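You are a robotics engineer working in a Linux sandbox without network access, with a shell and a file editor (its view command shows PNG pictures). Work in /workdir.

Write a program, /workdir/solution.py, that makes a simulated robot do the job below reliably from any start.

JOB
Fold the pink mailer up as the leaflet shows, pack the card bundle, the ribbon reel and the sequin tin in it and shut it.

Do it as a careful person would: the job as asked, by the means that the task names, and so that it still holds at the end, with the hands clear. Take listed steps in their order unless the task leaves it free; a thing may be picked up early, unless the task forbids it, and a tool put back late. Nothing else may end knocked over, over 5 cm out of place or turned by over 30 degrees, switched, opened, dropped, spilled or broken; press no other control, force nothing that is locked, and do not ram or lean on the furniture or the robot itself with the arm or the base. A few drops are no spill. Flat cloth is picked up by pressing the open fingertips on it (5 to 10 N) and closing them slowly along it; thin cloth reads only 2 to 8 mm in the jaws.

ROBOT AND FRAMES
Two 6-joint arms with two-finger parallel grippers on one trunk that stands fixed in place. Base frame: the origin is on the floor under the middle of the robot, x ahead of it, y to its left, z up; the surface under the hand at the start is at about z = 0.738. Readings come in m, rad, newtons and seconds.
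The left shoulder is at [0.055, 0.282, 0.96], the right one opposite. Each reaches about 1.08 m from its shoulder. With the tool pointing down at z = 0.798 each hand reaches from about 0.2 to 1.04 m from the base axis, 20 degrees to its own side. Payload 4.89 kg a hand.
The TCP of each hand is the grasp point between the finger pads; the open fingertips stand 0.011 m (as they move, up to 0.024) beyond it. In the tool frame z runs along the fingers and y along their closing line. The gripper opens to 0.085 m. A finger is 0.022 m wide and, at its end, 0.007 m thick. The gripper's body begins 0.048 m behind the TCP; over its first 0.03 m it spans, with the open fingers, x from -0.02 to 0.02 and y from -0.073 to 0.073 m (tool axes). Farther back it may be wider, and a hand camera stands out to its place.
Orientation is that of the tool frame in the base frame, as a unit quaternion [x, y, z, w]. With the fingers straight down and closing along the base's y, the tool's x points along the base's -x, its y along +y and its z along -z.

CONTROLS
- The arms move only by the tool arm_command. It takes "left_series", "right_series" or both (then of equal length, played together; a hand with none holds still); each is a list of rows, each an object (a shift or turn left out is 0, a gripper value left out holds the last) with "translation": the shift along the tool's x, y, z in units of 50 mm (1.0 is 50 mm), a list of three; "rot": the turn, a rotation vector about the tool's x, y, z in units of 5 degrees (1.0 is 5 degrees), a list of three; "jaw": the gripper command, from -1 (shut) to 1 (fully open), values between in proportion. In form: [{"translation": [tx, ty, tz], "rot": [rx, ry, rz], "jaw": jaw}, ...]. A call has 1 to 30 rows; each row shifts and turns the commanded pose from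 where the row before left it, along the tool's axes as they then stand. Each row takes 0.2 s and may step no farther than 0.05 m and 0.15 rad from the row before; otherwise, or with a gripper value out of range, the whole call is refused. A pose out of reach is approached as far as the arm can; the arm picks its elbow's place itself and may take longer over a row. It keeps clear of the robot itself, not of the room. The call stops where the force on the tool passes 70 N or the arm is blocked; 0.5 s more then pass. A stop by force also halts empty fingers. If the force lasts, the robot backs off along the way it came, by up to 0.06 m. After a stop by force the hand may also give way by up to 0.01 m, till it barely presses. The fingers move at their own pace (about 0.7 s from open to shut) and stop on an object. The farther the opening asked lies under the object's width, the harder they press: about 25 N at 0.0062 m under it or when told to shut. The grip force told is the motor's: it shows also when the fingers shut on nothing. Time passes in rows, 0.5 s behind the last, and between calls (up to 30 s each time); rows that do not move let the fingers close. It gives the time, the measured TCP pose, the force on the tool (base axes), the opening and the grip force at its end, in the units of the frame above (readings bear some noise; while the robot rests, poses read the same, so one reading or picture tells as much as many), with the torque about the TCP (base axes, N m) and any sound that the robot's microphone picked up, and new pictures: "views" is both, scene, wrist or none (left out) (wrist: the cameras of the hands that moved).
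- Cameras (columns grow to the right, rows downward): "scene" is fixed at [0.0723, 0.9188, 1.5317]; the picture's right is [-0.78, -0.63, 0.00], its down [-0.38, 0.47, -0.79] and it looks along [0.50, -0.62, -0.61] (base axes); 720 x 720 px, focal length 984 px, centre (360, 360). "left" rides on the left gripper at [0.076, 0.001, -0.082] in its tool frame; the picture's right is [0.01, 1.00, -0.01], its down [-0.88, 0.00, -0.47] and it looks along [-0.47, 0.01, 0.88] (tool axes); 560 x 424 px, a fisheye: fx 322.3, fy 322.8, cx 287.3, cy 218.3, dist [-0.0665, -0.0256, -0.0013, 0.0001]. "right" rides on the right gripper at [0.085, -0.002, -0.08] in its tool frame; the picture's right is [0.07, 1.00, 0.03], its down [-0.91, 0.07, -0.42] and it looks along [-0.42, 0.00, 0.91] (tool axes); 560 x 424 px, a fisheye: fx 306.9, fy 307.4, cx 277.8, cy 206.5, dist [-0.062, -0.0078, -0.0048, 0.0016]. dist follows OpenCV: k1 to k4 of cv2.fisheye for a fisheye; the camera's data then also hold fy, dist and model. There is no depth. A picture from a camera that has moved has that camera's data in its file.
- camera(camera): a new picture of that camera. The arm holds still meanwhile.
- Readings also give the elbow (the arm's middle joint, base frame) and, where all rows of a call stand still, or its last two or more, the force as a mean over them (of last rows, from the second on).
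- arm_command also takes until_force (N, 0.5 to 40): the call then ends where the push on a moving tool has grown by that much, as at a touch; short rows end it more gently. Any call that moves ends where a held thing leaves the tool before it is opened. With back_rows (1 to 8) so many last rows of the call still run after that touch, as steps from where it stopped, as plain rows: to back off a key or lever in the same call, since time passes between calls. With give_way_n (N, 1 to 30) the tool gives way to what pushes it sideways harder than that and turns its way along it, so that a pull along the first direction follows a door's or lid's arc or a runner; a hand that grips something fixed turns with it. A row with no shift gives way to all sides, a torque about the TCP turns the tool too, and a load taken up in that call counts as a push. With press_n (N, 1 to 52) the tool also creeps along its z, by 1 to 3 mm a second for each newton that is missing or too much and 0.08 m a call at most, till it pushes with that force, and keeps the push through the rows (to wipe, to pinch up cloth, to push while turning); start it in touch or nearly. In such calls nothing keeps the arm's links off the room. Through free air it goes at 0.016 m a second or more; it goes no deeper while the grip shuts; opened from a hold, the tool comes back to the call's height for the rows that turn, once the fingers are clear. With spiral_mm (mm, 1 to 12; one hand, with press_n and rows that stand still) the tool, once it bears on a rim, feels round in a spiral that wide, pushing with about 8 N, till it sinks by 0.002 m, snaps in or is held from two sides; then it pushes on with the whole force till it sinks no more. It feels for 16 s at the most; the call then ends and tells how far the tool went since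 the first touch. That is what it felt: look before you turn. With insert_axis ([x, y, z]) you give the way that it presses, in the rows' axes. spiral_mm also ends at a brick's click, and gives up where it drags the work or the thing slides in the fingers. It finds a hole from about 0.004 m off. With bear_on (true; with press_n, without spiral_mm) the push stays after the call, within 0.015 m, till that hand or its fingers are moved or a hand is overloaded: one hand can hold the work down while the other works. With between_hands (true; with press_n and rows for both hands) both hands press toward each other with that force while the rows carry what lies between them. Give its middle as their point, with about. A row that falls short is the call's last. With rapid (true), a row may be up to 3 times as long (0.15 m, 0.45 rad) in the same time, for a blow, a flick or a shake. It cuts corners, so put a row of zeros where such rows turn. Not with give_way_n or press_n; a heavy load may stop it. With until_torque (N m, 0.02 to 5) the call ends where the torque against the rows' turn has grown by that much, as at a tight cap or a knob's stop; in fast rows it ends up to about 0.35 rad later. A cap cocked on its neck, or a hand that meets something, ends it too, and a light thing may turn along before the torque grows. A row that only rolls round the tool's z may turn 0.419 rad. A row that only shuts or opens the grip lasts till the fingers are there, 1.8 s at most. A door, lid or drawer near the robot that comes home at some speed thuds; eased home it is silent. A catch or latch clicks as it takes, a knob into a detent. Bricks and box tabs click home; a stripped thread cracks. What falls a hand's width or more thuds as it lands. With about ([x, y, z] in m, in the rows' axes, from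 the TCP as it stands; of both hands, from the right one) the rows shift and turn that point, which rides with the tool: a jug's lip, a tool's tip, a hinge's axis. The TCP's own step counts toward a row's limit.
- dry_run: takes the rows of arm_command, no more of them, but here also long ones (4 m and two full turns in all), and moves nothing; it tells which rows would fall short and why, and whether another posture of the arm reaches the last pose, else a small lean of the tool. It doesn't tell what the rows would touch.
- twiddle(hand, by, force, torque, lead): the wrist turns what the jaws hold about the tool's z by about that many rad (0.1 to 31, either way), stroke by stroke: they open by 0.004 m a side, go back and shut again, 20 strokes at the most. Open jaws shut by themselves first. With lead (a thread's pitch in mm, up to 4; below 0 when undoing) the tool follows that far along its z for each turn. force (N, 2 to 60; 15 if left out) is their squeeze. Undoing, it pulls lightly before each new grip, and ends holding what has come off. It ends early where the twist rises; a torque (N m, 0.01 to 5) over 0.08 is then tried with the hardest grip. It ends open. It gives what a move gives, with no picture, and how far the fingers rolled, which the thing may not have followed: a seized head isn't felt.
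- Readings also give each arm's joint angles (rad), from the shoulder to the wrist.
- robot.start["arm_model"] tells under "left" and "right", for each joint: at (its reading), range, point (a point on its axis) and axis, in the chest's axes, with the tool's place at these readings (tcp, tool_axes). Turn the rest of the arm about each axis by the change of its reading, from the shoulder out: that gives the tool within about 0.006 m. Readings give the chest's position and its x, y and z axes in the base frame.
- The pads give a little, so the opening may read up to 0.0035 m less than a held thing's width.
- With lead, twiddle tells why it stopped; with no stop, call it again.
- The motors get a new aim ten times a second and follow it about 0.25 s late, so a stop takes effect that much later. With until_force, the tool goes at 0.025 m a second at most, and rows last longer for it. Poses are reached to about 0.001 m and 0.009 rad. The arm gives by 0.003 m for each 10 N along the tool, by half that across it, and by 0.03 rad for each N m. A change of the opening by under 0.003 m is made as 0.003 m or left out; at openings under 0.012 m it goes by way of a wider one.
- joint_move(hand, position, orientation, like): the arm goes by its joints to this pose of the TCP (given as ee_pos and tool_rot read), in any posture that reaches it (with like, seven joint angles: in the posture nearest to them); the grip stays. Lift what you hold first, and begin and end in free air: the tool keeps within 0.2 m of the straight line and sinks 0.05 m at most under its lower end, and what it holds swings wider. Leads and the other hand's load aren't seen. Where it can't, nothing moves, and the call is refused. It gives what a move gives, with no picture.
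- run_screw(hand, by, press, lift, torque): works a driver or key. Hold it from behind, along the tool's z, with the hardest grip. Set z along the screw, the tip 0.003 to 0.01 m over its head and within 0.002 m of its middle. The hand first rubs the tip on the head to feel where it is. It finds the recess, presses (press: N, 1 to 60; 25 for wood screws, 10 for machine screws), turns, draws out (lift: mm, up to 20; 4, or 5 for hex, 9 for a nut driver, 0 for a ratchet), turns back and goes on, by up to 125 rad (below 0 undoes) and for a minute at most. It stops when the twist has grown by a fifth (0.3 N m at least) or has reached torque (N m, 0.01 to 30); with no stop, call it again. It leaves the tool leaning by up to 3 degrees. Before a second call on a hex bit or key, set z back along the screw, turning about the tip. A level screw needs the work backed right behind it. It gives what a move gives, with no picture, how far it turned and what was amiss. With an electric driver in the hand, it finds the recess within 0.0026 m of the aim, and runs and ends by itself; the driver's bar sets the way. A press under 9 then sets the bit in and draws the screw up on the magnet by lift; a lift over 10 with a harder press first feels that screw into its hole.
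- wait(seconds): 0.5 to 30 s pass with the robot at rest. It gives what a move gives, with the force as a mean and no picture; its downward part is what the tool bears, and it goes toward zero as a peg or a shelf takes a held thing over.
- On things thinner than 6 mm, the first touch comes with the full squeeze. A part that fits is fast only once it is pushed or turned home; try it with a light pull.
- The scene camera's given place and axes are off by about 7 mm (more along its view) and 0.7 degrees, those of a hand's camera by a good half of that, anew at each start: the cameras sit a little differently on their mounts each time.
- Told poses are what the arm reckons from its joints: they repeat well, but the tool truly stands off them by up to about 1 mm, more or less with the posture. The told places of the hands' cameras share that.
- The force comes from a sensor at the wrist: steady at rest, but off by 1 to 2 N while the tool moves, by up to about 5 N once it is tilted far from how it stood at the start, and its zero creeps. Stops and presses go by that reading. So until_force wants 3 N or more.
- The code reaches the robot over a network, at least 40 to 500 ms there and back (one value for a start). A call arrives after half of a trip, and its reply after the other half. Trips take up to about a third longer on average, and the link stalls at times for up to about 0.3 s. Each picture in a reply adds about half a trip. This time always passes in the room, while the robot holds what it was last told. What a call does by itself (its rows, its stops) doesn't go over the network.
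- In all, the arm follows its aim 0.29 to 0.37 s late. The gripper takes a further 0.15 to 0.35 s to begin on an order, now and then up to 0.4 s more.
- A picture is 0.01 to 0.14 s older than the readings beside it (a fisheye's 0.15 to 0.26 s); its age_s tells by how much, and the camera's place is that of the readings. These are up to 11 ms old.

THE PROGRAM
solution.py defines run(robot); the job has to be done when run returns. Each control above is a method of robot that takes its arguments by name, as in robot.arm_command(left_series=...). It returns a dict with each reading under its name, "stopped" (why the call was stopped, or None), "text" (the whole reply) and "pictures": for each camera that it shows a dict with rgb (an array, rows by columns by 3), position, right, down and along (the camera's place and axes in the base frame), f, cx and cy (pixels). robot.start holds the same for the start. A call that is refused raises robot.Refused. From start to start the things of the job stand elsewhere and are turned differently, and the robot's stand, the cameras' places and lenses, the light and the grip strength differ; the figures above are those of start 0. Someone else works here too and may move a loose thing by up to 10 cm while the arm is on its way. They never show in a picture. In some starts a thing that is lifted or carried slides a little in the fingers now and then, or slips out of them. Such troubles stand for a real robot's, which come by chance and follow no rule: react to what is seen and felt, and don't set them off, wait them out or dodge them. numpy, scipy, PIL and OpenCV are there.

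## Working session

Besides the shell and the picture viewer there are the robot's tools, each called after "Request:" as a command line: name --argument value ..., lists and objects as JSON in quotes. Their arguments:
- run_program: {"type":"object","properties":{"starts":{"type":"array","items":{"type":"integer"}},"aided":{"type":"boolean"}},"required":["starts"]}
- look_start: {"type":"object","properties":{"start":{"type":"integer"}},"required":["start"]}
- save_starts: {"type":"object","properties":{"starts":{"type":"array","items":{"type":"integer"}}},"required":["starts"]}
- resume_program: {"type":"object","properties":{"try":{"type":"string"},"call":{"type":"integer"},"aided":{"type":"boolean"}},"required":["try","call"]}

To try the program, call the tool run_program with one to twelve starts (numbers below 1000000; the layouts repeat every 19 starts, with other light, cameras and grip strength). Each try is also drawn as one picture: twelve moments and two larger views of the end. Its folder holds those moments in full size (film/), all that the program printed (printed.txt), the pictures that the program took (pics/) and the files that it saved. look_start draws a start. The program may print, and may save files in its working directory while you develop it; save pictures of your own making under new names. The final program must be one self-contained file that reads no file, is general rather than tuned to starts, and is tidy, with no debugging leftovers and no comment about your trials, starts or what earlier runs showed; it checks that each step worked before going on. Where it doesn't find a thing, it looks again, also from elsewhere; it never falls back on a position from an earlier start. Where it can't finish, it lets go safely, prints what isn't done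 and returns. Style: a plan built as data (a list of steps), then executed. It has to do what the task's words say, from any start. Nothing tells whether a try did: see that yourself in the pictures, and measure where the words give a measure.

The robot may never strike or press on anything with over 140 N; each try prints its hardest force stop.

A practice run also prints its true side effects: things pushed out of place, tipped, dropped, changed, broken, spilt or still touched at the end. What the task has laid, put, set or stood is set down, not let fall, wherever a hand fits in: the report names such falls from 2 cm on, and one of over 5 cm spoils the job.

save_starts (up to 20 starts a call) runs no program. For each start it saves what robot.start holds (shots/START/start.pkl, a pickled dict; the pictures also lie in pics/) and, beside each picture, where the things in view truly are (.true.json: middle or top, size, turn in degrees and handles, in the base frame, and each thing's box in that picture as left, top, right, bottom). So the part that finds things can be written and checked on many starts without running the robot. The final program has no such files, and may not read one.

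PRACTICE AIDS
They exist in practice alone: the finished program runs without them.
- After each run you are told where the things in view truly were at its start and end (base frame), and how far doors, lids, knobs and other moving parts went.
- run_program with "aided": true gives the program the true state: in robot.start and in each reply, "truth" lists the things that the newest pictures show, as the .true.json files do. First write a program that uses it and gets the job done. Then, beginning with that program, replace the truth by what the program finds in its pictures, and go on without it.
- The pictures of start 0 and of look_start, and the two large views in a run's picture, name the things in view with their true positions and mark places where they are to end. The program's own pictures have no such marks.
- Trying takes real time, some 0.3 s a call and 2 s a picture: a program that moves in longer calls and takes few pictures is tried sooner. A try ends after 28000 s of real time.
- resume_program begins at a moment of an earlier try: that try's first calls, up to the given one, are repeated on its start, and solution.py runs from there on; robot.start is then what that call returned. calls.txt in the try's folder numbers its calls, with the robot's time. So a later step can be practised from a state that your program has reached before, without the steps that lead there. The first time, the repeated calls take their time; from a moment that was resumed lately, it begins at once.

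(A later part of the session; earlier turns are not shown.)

```bash
cd /workdir && wc -l src/*.py dev/*.py && cat src/a_core.py src/b_mailer.py
```

```text
  270 src/a_core.py
  168 src/b_mailer.py
  150 src/c_vision.py
  102 src/d_moves.py
  266 src/e_fold.py
  113 src/f_pack.py
   90 src/g_lid.py
  106 src/g_place.py
   25 src/h_plan.py
   38 dev/base0.py
   83 dev/base1.py
   35 dev/body.py
   11 dev/build.py
   17 dev/cam.py
   12 dev/e1.py
    7 dev/ed.py
   25 dev/geo.py
  110 dev/hooks.py
   36 dev/lib.py
   13 dev/m.py
  100 dev/mock.py
    0 dev/mockpatch.py
   17 dev/plot.py
 1794 total
"""Folds a roll-end mailer from its flat blank, packs three gifts in it and shuts it."""
import re
from dataclasses import dataclass, field, replace
from itertools import product
from typing import NamedTuple, Optional

import cv2
import numpy as np
from scipy import ndimage
from scipy.optimize import least_squares
from scipy.spatial.transform import Rotation

# Lengths are in metres, forces in newtons and angles in degrees.
# The mailer's frame lies on the table under the middle of its floor: U points
# from the front wall to the back wall and V to the left. A side is +1 (left) or -1.
U, V, UP = np.eye(3)
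LEFT, RIGHT = 1, -1
HAND = {LEFT: "left", RIGHT: "right"}

OPEN = 0.085            # widest opening of the jaws
PAD_HALF = 0.011        # half the width of a finger
PAD_THICK = 0.007       # thickness of a fingertip
HEEL = 0.032            # how far a finger's linkage stands out behind its pad
CAMERA = (0.08, 0, -0.08)    # about where a hand's camera sits in its tool frame
BOARD = 0.0025          # thickness of the card
RIM = 0.0066            # width of the strip on top of a double side wall


class Failed(Exception):
    """A step did not come out as it should."""


# ---------------------------------------------------------------- geometry

def unit(vector):
    vector = np.asarray(vector, float)
    return vector / np.linalg.norm(vector)


def turn(axis, degrees):
    return Rotation.from_rotvec(unit(axis) * np.radians(degrees)).as_matrix()


def heading(vector):
    return float(np.degrees(np.arctan2(vector[1], vector[0])))


def toward(degrees):
    return turn(UP, degrees) @ U


def wrapped(degrees, period=360.0):
    return (degrees + period / 2) % period - period / 2


def tool_axes(camera_side, lean_to=U, lean=0.0):
    """Fingers down, the camera on the given side, and the wrist leant over toward lean_to."""
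    x = unit(camera_side)
    upright = np.column_stack([x, np.cross(-UP, x), -UP])
    return turn(np.cross(UP, lean_to), lean) @ upright


def tilt_and_heading(axes):
    """The rotation vector that leans upright fingers to these axes, and the heading of the camera before that."""
    tilt = Rotation.align_vectors([axes[:, 2]], [-UP])[0]
    return tilt.as_rotvec(), heading(tilt.inv().apply(axes[:, 0]))


def tip_length(opening):
    """How far the fingertips stand beyond the TCP at this opening."""
    return np.sqrt(0.0575 ** 2 - (opening / 2 - 0.0056) ** 2) - 0.0331


class Pose(NamedTuple):
    """A place and axes of the TCP in the base frame, and the opening asked (None keeps it)."""
    at: np.ndarray
    axes: np.ndarray
    opening: Optional[float] = None

    def shifted(self, by):
        return self._replace(at=self.at + by)

    def backed(self, distance):
        return self.shifted(-distance * self.axes[:, 2])

    def opened(self, opening):
        return self._replace(opening=opening)


def tip_pose(point, axes, opening=0.0):
    """The pose that has the middle between the fingertips at this point."""
    return Pose(np.asarray(point, float) - axes[:, 2] * tip_length(opening), axes, opening)


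# -------------------------------------------------------------------- arms

class Arms:
    """Plays paths of poses as rows of arm_command, and keeps track of the commanded poses."""

    WRIST, LINK, OFFSET = 0.242, 0.100, 0.133    # TCP to wrist, wrist link, sideways offset
    BONE = 0.41                                  # length of the upper arm and of the forearm
    FOLDED, STRETCHED = 0.20, 0.805              # usable distances from shoulder to forearm's end
    GIVE = 0.0004                                # how far the fingertips give sideways for each newton

    def __init__(self, robot):
        self.robot = robot
        self.reply = robot.start
        self.clicks = 0
        self.aim = {side: self.pose(side) for side in HAND}
        self.home = dict(self.aim)
        chest = np.array(robot.start["chest position"])
        self.base = {side: chest + robot.start["arm_model"][name]["point"][0] for side, name in HAND.items()}

    def pose(self, side):
        name = HAND[side]
        return Pose(np.array(self.reply[name + "_ee_pos"]),
                    Rotation.from_quat(self.reply[name + "_tool_rot"]).as_matrix())

    def force(self, side):
        return np.array(self.reply[HAND[side] + "_ft_force"])

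    def opening(self, side):
        return self.reply[HAND[side] + "_opening"]

    def tip(self, side):
        pose = self.pose(side)
        return pose.at + pose.axes[:, 2] * tip_length(self.opening(side))

    def homeward(self, side, point):
        """The level direction from a point to this arm's base."""
        return unit((self.base[side] - point) * [1, 1, 0])

    def posture(self, side, pose):
        """Where the wrist's middle and the forearm's end are with the hand at this pose, and how far it is rolled."""
        wrist = pose.at - self.WRIST * pose.axes[:, 2]
        out = wrist - self.base[side]
        swing = np.degrees(np.arcsin(min(1.0, self.OFFSET / np.hypot(*out[:2]))))
        across = toward(heading(out) + side * swing + 90)
        link = -unit(np.cross(pose.axes[:, 2], across))
        return wrist, wrist + side * self.OFFSET * across + self.LINK * link, heading(link @ pose.axes)

    def slack(self, side, poses):
        """How much reach is to spare at the worst of these poses; below 0 it is out of reach."""
        spare = []
        for pose in poses:
            wrist, forearm, roll = self.posture(side, pose)
            span = np.linalg.norm(forearm - self.base[side])
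            spare += [self.STRETCHED - span, span - self.FOLDED, (170 - abs(roll)) * 0.003,
                      np.hypot(*(wrist - self.base[side])[:2]) - self.FOLDED]
        return min(spare)

    def easiest(self, side, choices):
        """The first of these lists of poses that is well within reach, or else the one that comes nearest."""
        return max(choices, key=lambda poses: min(self.slack(side, poses), 0.02))

    def bulk(self, side, pose):
        """The middles and radii of balls that cover the hand and the forearm."""
        wrist, forearm, _ = self.posture(side, pose)
        half = (forearm - self.base[side]) / 2
        rise = unit(np.cross(np.cross(half, UP), half)) * np.sqrt(max(0.0, self.BONE ** 2 - half @ half))
        finger = (pose.opening or 0.0) / 2
        hand = np.array([(0, 0, -0.1, 0.043), (0, 0, -0.16, 0.043), (*CAMERA, 0.03), (-0.045, 0, -0.12, 0.02)] + [
            (0, way * y, z, radius) for way in (-1, 1)
            for y, z, radius in ((finger + 0.003, 0.008, 0.012), (finger + 0.016, -0.035, 0.02), (0.047, -0.07, 0.02))])
        arm = np.vstack([np.linspace(wrist, forearm, 4), np.linspace(forearm, forearm - half + rise, 7)])
        return np.vstack([pose.at + hand[:, :3] @ pose.axes.T, arm]), np.append(hand[:, 3], np.full(len(arm), 0.055))

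    def gap(self, poses):
        """How far apart the two arms are at {side: pose}."""
        (left, left_radii), (right, right_radii) = (self.bulk(side, poses[side]) for side in HAND)
        return (np.linalg.norm(left[:, None] - right, axis=2) - left_radii[:, None] - right_radii).min()

    def resync(self, *sides):
        for side in sides:
            self.aim[side] = self.pose(side)

    def _leg(self, side, start, goal):
        """The place, tilt and heading at the start, and their change, with the wrist rolling the way that it can."""
        first, last = (np.hstack([pose.at, *tilt_and_heading(pose.axes)]) for pose in (start, goal))
        change, roll = last - first, self.posture(side, goal)[2] - self.posture(side, start)[2]
        change[6] = roll + wrapped(change[6] - roll)
        return first, change

    def steps(self, paths, step):
        """Cuts paths into one pose a row. The hands reach the poses of the same number together."""
        steps = {side: [self.aim[side]] for side in paths}
        for index in range(max(map(len, paths.values()))):
            goals = {side: path[min(index, len(path) - 1)] for side, path in paths.items()}
            legs = {side: self._leg(side, steps[side][-1], goal) for side, goal in goals.items()}
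            count = 1 + int(max(max(np.linalg.norm(change[:3]) / step,
                                    (np.linalg.norm(change[3:6]) + np.radians(abs(change[6]))) / 0.148)
                                for _, change in legs.values()))
            for side, (first, change) in legs.items():
                for state in np.linspace(first, first + change, count + 1)[1:]:
                    axes = Rotation.from_rotvec(state[3:6]).as_matrix() @ tool_axes(toward(state[6]))
                    steps[side].append(Pose(state[:3], axes, goals[side].opening))
        return {side: poses[1:] for side, poses in steps.items()}

    def _row(self, side, goal):
        at, axes, _ = self.aim[side]
        row = {"translation": (axes.T @ (goal.at - at) / 0.05).tolist(),
               "rot": (Rotation.from_matrix(axes.T @ goal.axes).as_rotvec(degrees=True) / 5).tolist()}
        if goal.opening is not None:
            row["jaw"] = float(np.clip(2 * goal.opening / OPEN - 1, -1, 1))
        self.aim[side] = goal.opened(None)
        return row

    def _take(self, reply):
        self.reply = reply
        self.clicks += reply["text"].count("click")

    def move(self, paths, step=0.045, rest=0, views=None, carrying=False, **options):
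        """Moves the hands along {side: poses}, by at most step a row, and then rests for some rows.

        Gives True if until_force ended the move.
        """
        steps = {side: poses + (poses or [self.aim[side]])[-1:] * rest
                 for side, poses in self.steps(paths, step).items()}
        total = max(map(len, steps.values()))
        for first in range(0, total, 30):
            series = {HAND[side] + "_series": [self._row(side, pose) for pose in poses[first:first + 30]]
                      for side, poses in steps.items()}
            if views and first + 30 >= total:
                series["views"] = views
            self._take(self.robot.arm_command(**series, **options))
            stopped = self.reply["stopped"] or ("out of reach" in self.reply["text"] and "a pose was out of reach")
            if not stopped:
                continue
            self.resync(*HAND)
            if "until_force" in options and "as much as was asked" in stopped:
                return True
            if carrying or "left the tool" not in stopped:
                raise Failed(stopped)
            # Card that only lay against both fingers has come off them: go on.
            done = first + int(re.search(r"row (\d+)", stopped + " row 1").group(1)) - 1
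            remaining = {side: poses[min(done, total - 1):] for side, poses in steps.items()}
            return self.move(remaining, step * 1.01, 0, views, **options)
        return False

    def travel(self, paths, **options):
        """A move that ends in free air, where the readings tell the commanded poses anew."""
        self.move(paths, **options)
        self.resync(*paths)

    def feel(self, side, shift, force, step=0.002):
        """Moves a hand straight until it touches; gives whether it did."""
        return self.move({side: [self.aim[side].shifted(shift)]}, step=step, until_force=force)

    def press(self, side, way, force, path, step, **options):
        """Plays a path while the hand keeps up a push in the given direction."""
        self.move({side: path}, step=step, press_n=force, insert_axis=(self.aim[side].axes.T @ way).tolist(), **options)

    def bear_down(self, side, force):
        """Presses a hand straight down from just over the work, and leaves it pressing."""
        idle, path = self.force(side), []
        for _ in range(4):
            self.press(side, -UP, force, path, 0.002, rest=4, bear_on=True)
            self.resync(side)
            felt = self.force(side) - idle
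            if felt[2] > 0.7 * force and np.hypot(*felt[:2]) < 0.1 * force:
                return
            path = [self.aim[side].shifted(felt * [1, 1, 0] * self.GIVE)]
        if felt[2] < 0.7 * force:
            raise Failed("the holding hand found nothing to press on")

    def set_jaws(self, side, opening):
        self.move({side: [self.aim[side].opened(opening)]})

    def wait(self, seconds):
        self._take(self.robot.wait(seconds=seconds))


# ------------------------------------------------------------------ mailer

@dataclass
class Mailer:
    """The mailer as rigid panels on hinges. A point is named by where it lies in the flat blank."""
    origin: np.ndarray      # on the table, under the middle of the floor
    yaw: float
    length: float           # of the floor, along V
    width: float            # of the floor, along U
    height: float
    folds: dict = field(default_factory=dict)    # {panel: angle of its crease}

    @property
    def axes(self):
        return turn(UP, self.yaw)

    @property
    def ear_line(self):
        return self.length / 2 - 0.0032

    @property
    def ear_length(self):
        return 0.45 * self.width

    @property
    def roll_line(self):
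        return self.length / 2 + self.height - 0.0005

    @property
    def side_end(self):
        return self.roll_line + RIM + self.height - 0.0015

    @property
    def lid_line(self):
        return self.width / 2 + self.height - 0.0005

    @property
    def tuck_line(self):
        return self.lid_line + self.width - 0.003

    @property
    def tuck_length(self):
        return self.height - 0.006

    @property
    def wing_line(self):
        return self.length / 2 - 0.0108

    @property
    def wing_depth(self):
        return self.height - 0.009

    @property
    def top(self):
        """The height of the highest corner."""
        return max(self.folded(panel, self.outline(panel))[:, 2].max() for panel in PANELS)

    def hinge(self, panel):
        """A panel's parent, a point of its crease and the way it runs from there. A panel is (kind, side)."""
        kind, side = panel
        return {
            "front": (None, -self.width / 2 * U, -U),
            "back": (None, self.width / 2 * U, U),
            "lid": (BACK, self.lid_line * U, U),
            "tuck": (LID, self.tuck_line * U, U),
            "wing": (LID, side * self.wing_line * V, side * V),
            "front ear": (FRONT, side * self.ear_line * V, side * V),
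            "back ear": (BACK, side * self.ear_line * V, side * V),
            "outer": (None, side * self.length / 2 * V, side * V),
            "rim": (("outer", side), side * self.roll_line * V, side * V),
            "inner": (("rim", side), side * (self.roll_line + RIM) * V, side * V),
        }[kind]

    def outline(self, panel):
        """The corners of a panel, or for None of the floor, in the flat blank."""
        kind, side = panel or ("floor", 0)
        wall, height, width, ear, wing = self.width / 2, self.height, self.width, self.ear_length, self.wing_depth
        quarter = np.radians([0, 22, 45, 68, 90])
        ear_shape = [(wall + 0.002, 0), (wall + 0.003, ear), (wall + height - 0.017, ear),
                     (wall + height - 0.004, 0.6 * ear), (wall + height - 0.002, 0)]
        wing_shape = [(0.003, 0), (0.1 * width, 0.4 * wing), (0.24 * width, 0.73 * wing), (0.43 * width, wing),
                      (0.76 * width, wing), (width - 0.009, 0)]
        tuck_shape = [(0, 0), *zip(self.tuck_length - 0.014 * (1 - np.sin(quarter)), 0.014 * (np.cos(quarter) - 1))]
        half = np.array({
            "floor": [(-wall, self.length / 2), (wall, self.length / 2)],
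            "front": [(-wall, self.ear_line), (-wall - height, self.ear_line)],
            "back": [(wall, self.ear_line), (self.lid_line, self.ear_line)],
            "lid": [(self.lid_line, self.wing_line), (self.tuck_line, self.wing_line)],
            "tuck": np.add(tuck_shape, (self.tuck_line, self.wing_line - 0.006)),
            "wing": np.add(wing_shape, (self.lid_line, self.wing_line)),
            "front ear": np.add(ear_shape, (0, self.ear_line)) * (-1, 1),
            "back ear": np.add(ear_shape, (0, self.ear_line)),
            "outer": [(wall, self.length / 2), (wall, self.roll_line)],
            "rim": [(wall - 0.002, self.roll_line), (wall - 0.002, self.roll_line + RIM)],
            "inner": [(wall - 0.004, self.roll_line + RIM), (wall - 0.0065, self.side_end)],
        }[kind])
        if not side:
            half = np.vstack([half, half[::-1] * (1, -1)])
        elif kind in ("outer", "rim", "inner"):
            half = np.vstack([half, half[::-1] * (-1, 1)])
        return np.column_stack([half * (1, side or 1), np.full(len(half), BOARD / 2)])

    def placing(self, panel, folds=None):
        """The turn and shift that take a panel from the flat blank to where these folds put it."""
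        folds = {**self.folds, **(folds or {})}
        axes, shift = np.eye(3), np.zeros(3)
        while panel is not None:
            parent, point, outward = self.hinge(panel)
            if folds.get(panel):
                pivot = point + UP * BOARD / 2
                fold = turn(np.cross(outward, UP), folds[panel])
                axes, shift = fold @ axes, fold @ (shift - pivot) + pivot
            panel = parent
        return axes, shift

    def folded(self, panel, points, folds=None):
        """Where points of a panel lie in the mailer's frame."""
        axes, shift = self.placing(panel, folds)
        return np.asarray(points, float) @ axes.T + shift

    def world(self, points):
        return self.origin + np.asarray(points, float) @ self.axes.T

    def local(self, points):
        return (np.asarray(points, float) - self.origin) @ self.axes

    def distances(self, points):
        """About how far these points of the base frame are from the card."""
        each = []
        for panel in PANELS:
            (axes, shift), corners = self.placing(panel), self.outline(panel)
            flat = (self.local(points) - shift) @ axes
            each.append(np.linalg.norm(flat - np.clip(flat, corners.min(axis=0), corners.max(axis=0)), axis=-1))
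        return np.min(each, axis=0)

    def pose(self, point, axes, opening=0.0):
        """As tip_pose, for a point and axes in the mailer's frame."""
        return tip_pose(self.world(point), self.axes @ axes, opening)


FRONT, BACK, LID, TUCK = ("front", 0), ("back", 0), ("lid", 0), ("tuck", 0)
PANELS = [None, FRONT, BACK, LID, TUCK] + [
    (kind, side) for kind in ("wing", "front ear", "back ear", "outer", "rim", "inner") for side in HAND]


@dataclass
class Gift:
    """A thing to pack: a flat block or a flat disc."""
    name: str
    top: np.ndarray         # the middle of its upper face
    length: float
    width: float
    yaw: Optional[float]    # of its length; None for a disc

    def distances(self, points):
        """How far these points of the base frame are from it."""
        offsets = (points - self.top) @ turn(UP, self.yaw or 0)
        if self.yaw is None:
            beyond = [np.hypot(offsets[:, 0], offsets[:, 1]) - self.width / 2]
        else:
            beyond = [abs(offsets[:, 0]) - self.length / 2, abs(offsets[:, 1]) - self.width / 2]
        return np.linalg.norm(np.maximum([*beyond, offsets[:, 2]], 0), axis=0)


BUNDLE, REEL, TIN = "card bundle", "ribbon reel", "sequin tin"
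GIFT_HEIGHT = 0.017
```

```bash
cd /workdir && cat src/d_moves.py src/e_fold.py
```

```text
# ------------------------------------------------------ looking and holding

@dataclass
class Job:
    """What the steps share."""
    arms: Arms
    mailer: Optional[Mailer] = None
    gifts: dict = field(default_factory=dict)     # {name: Gift}
    gift_side: int = RIGHT                        # of the mailer, as they first lie
    mounts: dict = field(default_factory=dict)    # {camera: how it sits off its told place}

    @property
    def near(self):
        """The side whose arm stands nearer to the mailer."""
        return min(HAND, key=lambda side: np.linalg.norm(self.arms.base[side] - self.mailer.origin))

    def views(self):
        """The pictures that came with the last reply."""
        return [View(picture, self.mounts.setdefault(camera, np.zeros(6)))
                for camera, picture in self.arms.reply["pictures"].items()]


def view_pose(job, side, target, offset, camera_side):
    """A pose within reach that has the hand's camera at about this offset from a target, looking at it."""
    upright, home = tool_axes(camera_side), job.arms.homeward(side, target + offset)

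    def looking(nearer):
        eye = target + offset + nearer * home
        axes = Rotation.align_vectors([target - eye], [upright @ (-0.36, 0, 1)])[0].as_matrix() @ upright
        return [Pose(eye - axes @ CAMERA, axes, OPEN)]

    return job.arms.easiest(side, map(looking, sorted(np.arange(-0.2, 0.41, 0.04), key=abs)))[0]


def outward(job, side):
    """The level direction from the mailer to where this hand waits."""
    return toward(np.clip(job.mailer.yaw, 0, 30) + side * 97)


def standby(job, side):
    """Where a hand waits: to its own side of the mailer, with its camera on it."""
    out = outward(job, side)
    return view_pose(job, side, job.mailer.origin + UP * 0.05, 0.29 * (out + UP), out)


def room(job, side, poses):
    """How much a hand has to spare at these poses, of its reach and of its gap to the gifts."""
    balls, radii = map(np.concatenate, zip(*(job.arms.bulk(side, pose) for pose in poses)))
    return min(job.arms.slack(side, poses), *((gift.distances(balls) - radii).min() for gift in job.gifts.values()))


def approach(job, goals, height=0.1):
    """Brings hands down to {side: pose} from this height over it."""
    job.arms.travel({side: [pose.shifted(UP * height), pose] for side, pose in goals.items()})


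def withdraw(job):
    """Draws both hands back along their fingers and on to standby, where they take pictures."""
    arms, level = job.arms, job.mailer.origin[2] + job.mailer.top + 0.025
    arms.travel({side: [aim.backed(np.clip(level - arms.tip(side)[2], 0, 0.1)), standby(job, side)]
                 for side, aim in arms.aim.items()}, rest=2, views="both")


def pinch(job, side, pose, what):
    """Shuts a hand at this pose on one layer of card."""
    job.arms.move({side: [pose.opened(0)]}, rest=5)
    if not 0.0005 < job.arms.opening(side) < 0.006:
        raise Failed(f"{what} is not in the jaws")


def survey_poses(job, side):
    """Views of the blank from near and far, with the camera on different sides of the hand."""
    mailer, out = job.mailer, outward(job, side)
    ahead, middle = np.cross(out, side * UP), mailer.world(U * 0.06)
    return [view_pose(job, side, middle, 0.2 * out - 0.1 * ahead + 0.44 * UP, -ahead - out),
            view_pose(job, side, mailer.origin + 0.07 * out, 0.11 * out - 0.06 * ahead + 0.23 * UP, 0.3 * out - ahead),
            view_pose(job, side, mailer.world(U * 0.17), 0.16 * out - 0.1 * ahead + 0.26 * UP, out - ahead),
            standby(job, side)]


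def survey(job):
    views = []
    for poses in zip(*(survey_poses(job, side) for side in HAND)):
        job.arms.travel({side: [pose] for side, pose in zip(HAND, poses)}, rest=2, views="both")
        views += job.views()


def locate(job):
    pass


def look_at_gift(job, name):
    return job.gifts[name]


def confirm(job, folds):
    """Looks whether these panels have stayed at about these angles."""
    job.mailer.folds.update(folds)
    withdraw(job)
    locate(job)


# --------------------------------------------------------- the tray's folds

OVERFOLD = 133      # a crease keeps only some of its fold, so walls are folded this far
SETTING_TIME = 6    # and held there for this many seconds


def prise_pose(mailer, edge, normal, lean=0):
    """Shut fingers just over the table beside a cut edge, leaning along it to the left."""
    return mailer.pose(edge + normal * (PAD_HALF + 0.006) + UP * 0.006, tool_axes(-normal, np.cross(UP, normal), lean))


def prise_up(job, side, normal, squeeze, arc):
    """Lifts a flat wall by friction on a cut edge, so far that it stays off the table.

    The hand starts from prise_pose, pushes on the edge with the force squeeze and follows the arc of that edge.
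    """
    arms, mailer = job.arms, job.mailer
    start, outward = arms.aim[side], mailer.axes @ normal
    height = mailer.local(arms.tip(side))[2]
    on_table = arms.feel(side, -UP * (height + 0.004), 3)
    foot = arms.aim[side] if on_table else start.shifted(-UP * height)
    for attempt in range(5):
        arms.press(side, -outward, squeeze + attempt / 2, [foot.shifted(-UP * 0.002)], 0.003, rest=9)
        arms.move({side: [foot.shifted(mailer.axes @ (point - arc[0])) for point in arc[1:]]})
        loaded = arms.force(side)
        arms.travel({side: [arms.aim[side].shifted(UP * 0.015 + outward * 0.012)]})
        if (loaded - arms.force(side)) @ outward > 1.8:
            return
        arms.travel({side: [start.shifted(UP * (arms.aim[side].at[2] - start.at[2])), start]})
        arms.move({side: [foot]}, step=0.003)
    raise Failed("the card kept slipping off the fingertips")


def pushing(mailer, panel, point, angle, axes):
    """The pose in which shut fingertips, behind a point of a panel, hold it at this angle."""
    inward = mailer.placing(panel, {panel: angle})[0] @ UP
    corner = axes @ (np.tanh(4 * inward @ axes) * [PAD_HALF, PAD_THICK, 0])
    return mailer.pose(mailer.folded(panel, point, {panel: angle}) - corner, axes)


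def lifting(mailer, wall, point, angle, lean):
    """The pose in which shut fingers that lean outward have their narrow face under a point of a wall."""
    out = mailer.hinge(wall)[2]
    axes = tool_axes(out, out, lean)
    return mailer.pose(mailer.folded(wall, point, {wall: angle}) + axes[:, 0] * PAD_HALF, axes)


def wing_edge(mailer, side):
    """A point on the far edge of a flat wing, and that edge's normal."""
    tip, root = mailer.outline(("wing", side))[-2:] * (1, 1, 0)
    return root + 0.45 * (tip - root), unit(np.cross(tip - root, side * UP))


def wing_scoop(mailer, side):
    """The poses in which one of two open fingers gets under a lifted wing and raises the back wall by it."""
    def under(angle, depth):
        point = [mailer.lid_line + 0.6 * mailer.width, side * (mailer.wing_line + mailer.wing_depth - depth), 0]
        return mailer.pose(mailer.folded(BACK, point, {BACK: angle}) - U * OPEN / 2,
                           tool_axes(-side * V, side * V, 50), OPEN)

    lowest = mailer.folds.get(BACK, 0) - 14
    return [under(max(angle, lowest), depth)
            for angle, depth in ((6, -0.015), (6, 0.022), (20, 0.024), (35, 0.026), (50, 0.029), (70, 0.033))]


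def wing_grip(mailer, side, angle):
    """The pose of a hand that has a flat wing in its jaws, with the back wall at this angle."""
    point = [mailer.lid_line + 0.53 * mailer.width, side * (mailer.wing_line + mailer.wing_depth - 0.041), BOARD / 2]
    axes = turn(-V, angle - 90) @ tool_axes(-side * V, side * V, 50)
    return mailer.pose(mailer.folded(BACK, point, {BACK: angle}), axes)


def share_back_wall(job):
    """The hand that raises the back wall, the pose in which the other one holds the floor, and the room to spare."""
    arms, mailer, choices = job.arms, job.mailer, []
    for side in HAND:
        edge, normal = wing_edge(mailer, side)
        poses = [prise_pose(mailer, edge, normal, side * 12), *wing_scoop(mailer, side)[::2], wing_grip(mailer, side, 90)]
        spare = room(job, side, poses + [wing_grip(mailer, side, OVERFOLD + 4)])
        spot = np.array([-0.02, -side * 0.03, BOARD + 0.006])
        home = mailer.axes.T @ arms.homeward(-side, mailer.world(spot))
        for way, lean in product((home, unit(home - side * V)), (20, 5)):
            hold = mailer.pose(spot, tool_axes(way, way, lean))
            gaps = [arms.gap({side: pose, -side: hold}) for pose in poses]
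            gaps.append(arms.gap({side: standby(job, side), -side: hold.shifted(UP * 0.1)}))
            choices.append((side, hold, min(spare, arms.slack(-side, [hold]), min(gaps) - 0.01)))
    return max(choices, key=lambda choice: choice[2])


def raise_back_wall(job):
    arms, mailer = job.arms, job.mailer
    side, hold, _ = share_back_wall(job)
    (edge, normal), scoop = wing_edge(mailer, side), wing_scoop(mailer, side)
    approach(job, {-side: hold})
    arms.bear_down(-side, 36)
    if mailer.folds.get(BACK, 0) < 12:
        approach(job, {side: prise_pose(mailer, edge, normal, side * 12)}, 0.04)
        arc = [mailer.folded(LID, edge, {BACK: angle, LID: min(angle, 16)}) for angle in np.linspace(0, 6.6, 14) ** 2]
        prise_up(job, side, normal, 11, arc)
    arms.travel({side: [scoop[0].shifted(UP * 0.11), scoop[0]]})
    arms.move({side: scoop[1:]}, step=0.02)
    pinch(job, side, wing_grip(mailer, side, 90), "the lid's wing")
    mailer.folds[BACK] = 90
    arms.travel({-side: [arms.aim[-side].backed(0.05), standby(job, -side)]})
    arms.move({side: [wing_grip(mailer, side, angle) for angle in np.linspace(90, OVERFOLD + 4, 7)[1:]]})
    arms.wait(SETTING_TIME)
    arms.move({side: [wing_grip(mailer, side, angle) for angle in np.linspace(OVERFOLD, 78, 8)]})
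    arms.set_jaws(side, 0.06)
    confirm(job, {BACK: 75})


def raise_front_wall(job):
    arms, mailer, side = job.arms, job.mailer, -job.near
    edge = np.array([-mailer.width / 2 - mailer.height, 0, 0])
    spot = [mailer.width / 2 - 0.037, -side * 0.015, BOARD + 0.01]
    farthest = min(OVERFOLD, 90 + np.degrees(np.arcsin(min(1, (mailer.width - 0.075) / mailer.height))))

    def under(angle, share):
        return lifting(mailer, FRONT, edge + U * (1 - share) * mailer.height + side * V * 0.045, angle, 20)

    approach(job, {-side: mailer.pose(spot, tool_axes(-side * V, -side * V, 27))})
    arms.bear_down(-side, 42)
    if mailer.folds.get(FRONT, 0) < 18:
        approach(job, {side: prise_pose(mailer, edge, -U)}, 0.04)
        prise_up(job, side, -U, 14, [mailer.folded(FRONT, edge, {FRONT: angle}) for angle in np.linspace(0, 50, 16)])
    arms.travel({side: [under(35, 1.3), under(9, 1.12)]})
    fold = ((10, 0.9), (25, 0.85), (45, 0.78), (65, 0.75), (85, 0.75), (105, 0.78), (115, 0.8), (farthest, 0.8))
    arms.move({side: [under(*way) for way in fold]}, step=0.012)
    arms.wait(SETTING_TIME)
    arms.travel({side: [under(105, 0.8), under(75, 0.85), under(65, 1.4)]}, step=0.03)
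    confirm(job, {FRONT: 75})


def ear_sweep(mailer, ear):
    """The poses in which a fingertip swings an ear in, well past square, keeping clear of the lid's wing."""
    kind, side = ear
    end, dodges = (1, (20, 20, 28)) if kind == "back ear" else (-1, (15, 5, -5))
    point = [end * (mailer.width / 2 + mailer.height - 0.033), side * (mailer.ear_line + mailer.ear_length - 0.014), 0]
    poses = []
    for angle in (-35, 0, 25, 50, 75, 100, 120, 140, 160):
        dodge, lean = (np.interp(angle, (0, 100, 150), values) for values in (dodges, (47, 47, 30)))
        axes = turn(-end * V, dodge) @ tool_axes(toward(side * 120), side * V, lean)
        poses.append(pushing(mailer, ear, point, angle, axes))
    return poses


def bracing(mailer, side):
    """The pose of a hand just over the floor, with its linkage spread to keep the long walls from passing upright."""
    return mailer.pose([0, side * 0.03, BOARD + 0.009], tool_axes(side * V, side * V, 15), mailer.width + 0.008 - 2 * HEEL)


def fold_ears(job, side):
    arms, mailer = job.arms, job.mailer
    ears = [("back ear", side), ("front ear", side)]
    beside = mailer.pose([0, side * (mailer.length / 2 + 0.1), mailer.height], tool_axes(toward(side * 120), side * V, 40))
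    approach(job, {-side: bracing(mailer, -side), side: beside})
    arms.bear_down(-side, 30)
    for ear in ears:
        if mailer.folds.get(ear, 0) < 80:
            sweep = ear_sweep(mailer, ear)
            arms.travel({side: [beside, sweep[0].shifted(mailer.axes @ (0, side * 0.05, 0.025)), sweep[0]]})
            arms.move({side: sweep[1:]}, step=0.015)
            arms.wait(SETTING_TIME / 2)
            arms.move({side: sweep[-2:-6:-1]}, step=0.03)
            mailer.folds[ear] = 88
            arms.travel({side: [sweep[-5].backed(0.06)]})
    confirm(job, {ear: 88 for ear in ears})


def front_grip(mailer, side):
    """The pose of a hand that has the front wall in its jaws."""
    spot = mailer.folded(FRONT, [-mailer.width / 2 - mailer.height + 0.032, side * 0.04, BOARD / 2])
    return mailer.pose(spot, turn(V, mailer.folds[FRONT] - 90) @ tool_axes(side * V, side * V, 10))


def raise_side_wall(job, side):
    """The other hand tips the mailer by its front wall, so that a fingertip gets under the side panel."""
    arms, mailer = job.arms, job.mailer
    wall, out = ("outer", side), side * V

    def under(angle, inset):
        return lifting(mailer, wall, out * (mailer.side_end - inset), angle, 35)

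    grip = front_grip(mailer, -side)
    approach(job, {-side: grip.opened(0.04), side: under(6.5, -0.02)})
    pinch(job, -side, grip, "the front wall")
    pivot, tilt = mailer.world(-out * mailer.roll_line), turn(mailer.axes @ U, side * 5.5)
    arms.move({-side: [Pose(pivot + tilt @ (grip.at - pivot), tilt @ grip.axes)]}, step=0.006)
    arms.move({side: [under(9, 0.012)]}, step=0.015)
    arms.move({side: [under(angle, 0.018) for angle in (20, 35, 50, 65, 80, 92, 102)],
               -side: [arms.aim[-side], grip]}, step=0.015)
    arms.wait(SETTING_TIME / 2)
    arms.move({side: [under(75, 0.018), under(48, 0.015), under(40, -0.03)]}, step=0.03)
    arms.set_jaws(-side, 0.03)
    confirm(job, {wall: 52})


def square_walls(job, side):
    """Fingertips on the two ears of this side draw the long walls upright and keep them so."""
    arms, mailer = job.arms, job.mailer
    approach(job, {side: mailer.pose([0, side * mailer.ear_line, mailer.height + 0.016], tool_axes(side * V), OPEN)}, 0.07)
    arms.press(side, -UP, 10, [], 0.002, rest=6)
    for opening in (0.07, 0.055, 0.04, 0.028):
        arms.press(side, -UP, 10, [arms.aim[side].opened(opening)], 0.002, rest=4)
    arms.press(side, -UP, 18, [], 0.002, rest=6)
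    if mailer.local(arms.tip(side))[2] < mailer.height - 0.03:
        raise Failed("the fingertips missed the ears")
    # The ears now stand on the floor, and the walls lean in too far for a rim to fit between them.
    arms.resync(side)
    level = arms.aim[side].at[2] + 0.005
    for _ in range(3):
        arms.move({side: [arms.aim[side].shifted(UP * (level - arms.pose(side).at[2]))]}, step=0.002)


def rolling(mailer, side, angle):
    """The pose in which the inner one of two open fingers has a side wall rolled in by this angle in all."""
    folds = {("outer", side): min(angle, 90), ("rim", side): np.clip(angle - 90, 0, 90),
             ("inner", side): max(angle - 180, 0)}
    reach = np.interp(angle, (190, 235), (0.04, min(mailer.height - 0.011, 0.058)))
    back_of_finger = PAD_THICK * (angle <= 180)
    touch = mailer.folded(("inner", side), side * (mailer.roll_line + RIM + reach + back_of_finger) * V, folds)
    opening = 0.058 if angle <= 180 else mailer.length / 2 + 0.008 - side * touch[1]
    axes = turn(-V, 8) @ tool_axes(-U, side * V, max(0, 90 - angle) / 2)
    return mailer.pose(touch + side * axes[:, 1] * (back_of_finger + opening / 2) + UP * 0.0025, axes, opening)


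def side_grip(mailer, side, depth):
    """The pose of a hand that has a double side wall this deep in its jaws."""
    return mailer.pose([0, side * mailer.ear_line, mailer.height - depth], tool_axes(-U, -U, 8))


def roll_side_wall(job, side):
    arms, mailer = job.arms, job.mailer
    other_done = ("inner", -side) in mailer.folds
    if other_done:
        approach(job, {-side: side_grip(mailer, -side, 0.03).opened(0.03)})
        arms.set_jaws(-side, 0)
    else:
        square_walls(job, -side)
    mailer.folds.update({FRONT: 88, BACK: 88})
    clicks, first = arms.clicks, rolling(mailer, side, 30)
    arms.travel({side: [first.backed(0.1).shifted(UP * 0.1), first.backed(0.1), first]})
    arms.move({side: [rolling(mailer, side, angle) for angle in range(50, 171, 20)]}, step=0.01)
    arms.move({side: [rolling(mailer, side, angle) for angle in range(185, 246, 15)]}, step=0.005)
    rolled = {(kind, side): 90 for kind in ("front ear", "back ear", "outer", "rim", "inner")}
    mailer.folds.update(rolled)
    deep = side_grip(mailer, side, min(mailer.height - 0.012, 0.057))
    for _ in range(3):
        arms.move({side: [deep]}, step=0.002, rest=4)
        arms.feel(side, -UP * 0.016, 26)
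        if arms.clicks - clicks >= 2:
            break
        arms.move({side: [deep.opened(0.025)]}, step=0.004)
    over = side_grip(mailer, side, -0.012)
    arms.set_jaws(side, 0.03)
    arms.travel({side: [over.opened(0.03), over.shifted(mailer.axes @ V * -side * 0.002)]}, rest=3)
    arms.feel(side, -UP * 0.02, 8)
    arms.press(side, -UP, 42, [], 0.002, rest=8)
    arms.travel({side: [over.backed(0.02)]})
    if other_done:
        arms.set_jaws(-side, 0.03)
    if arms.clicks == clicks:
        raise Failed("the side wall's tabs did not click home")
    confirm(job, rolled)
```

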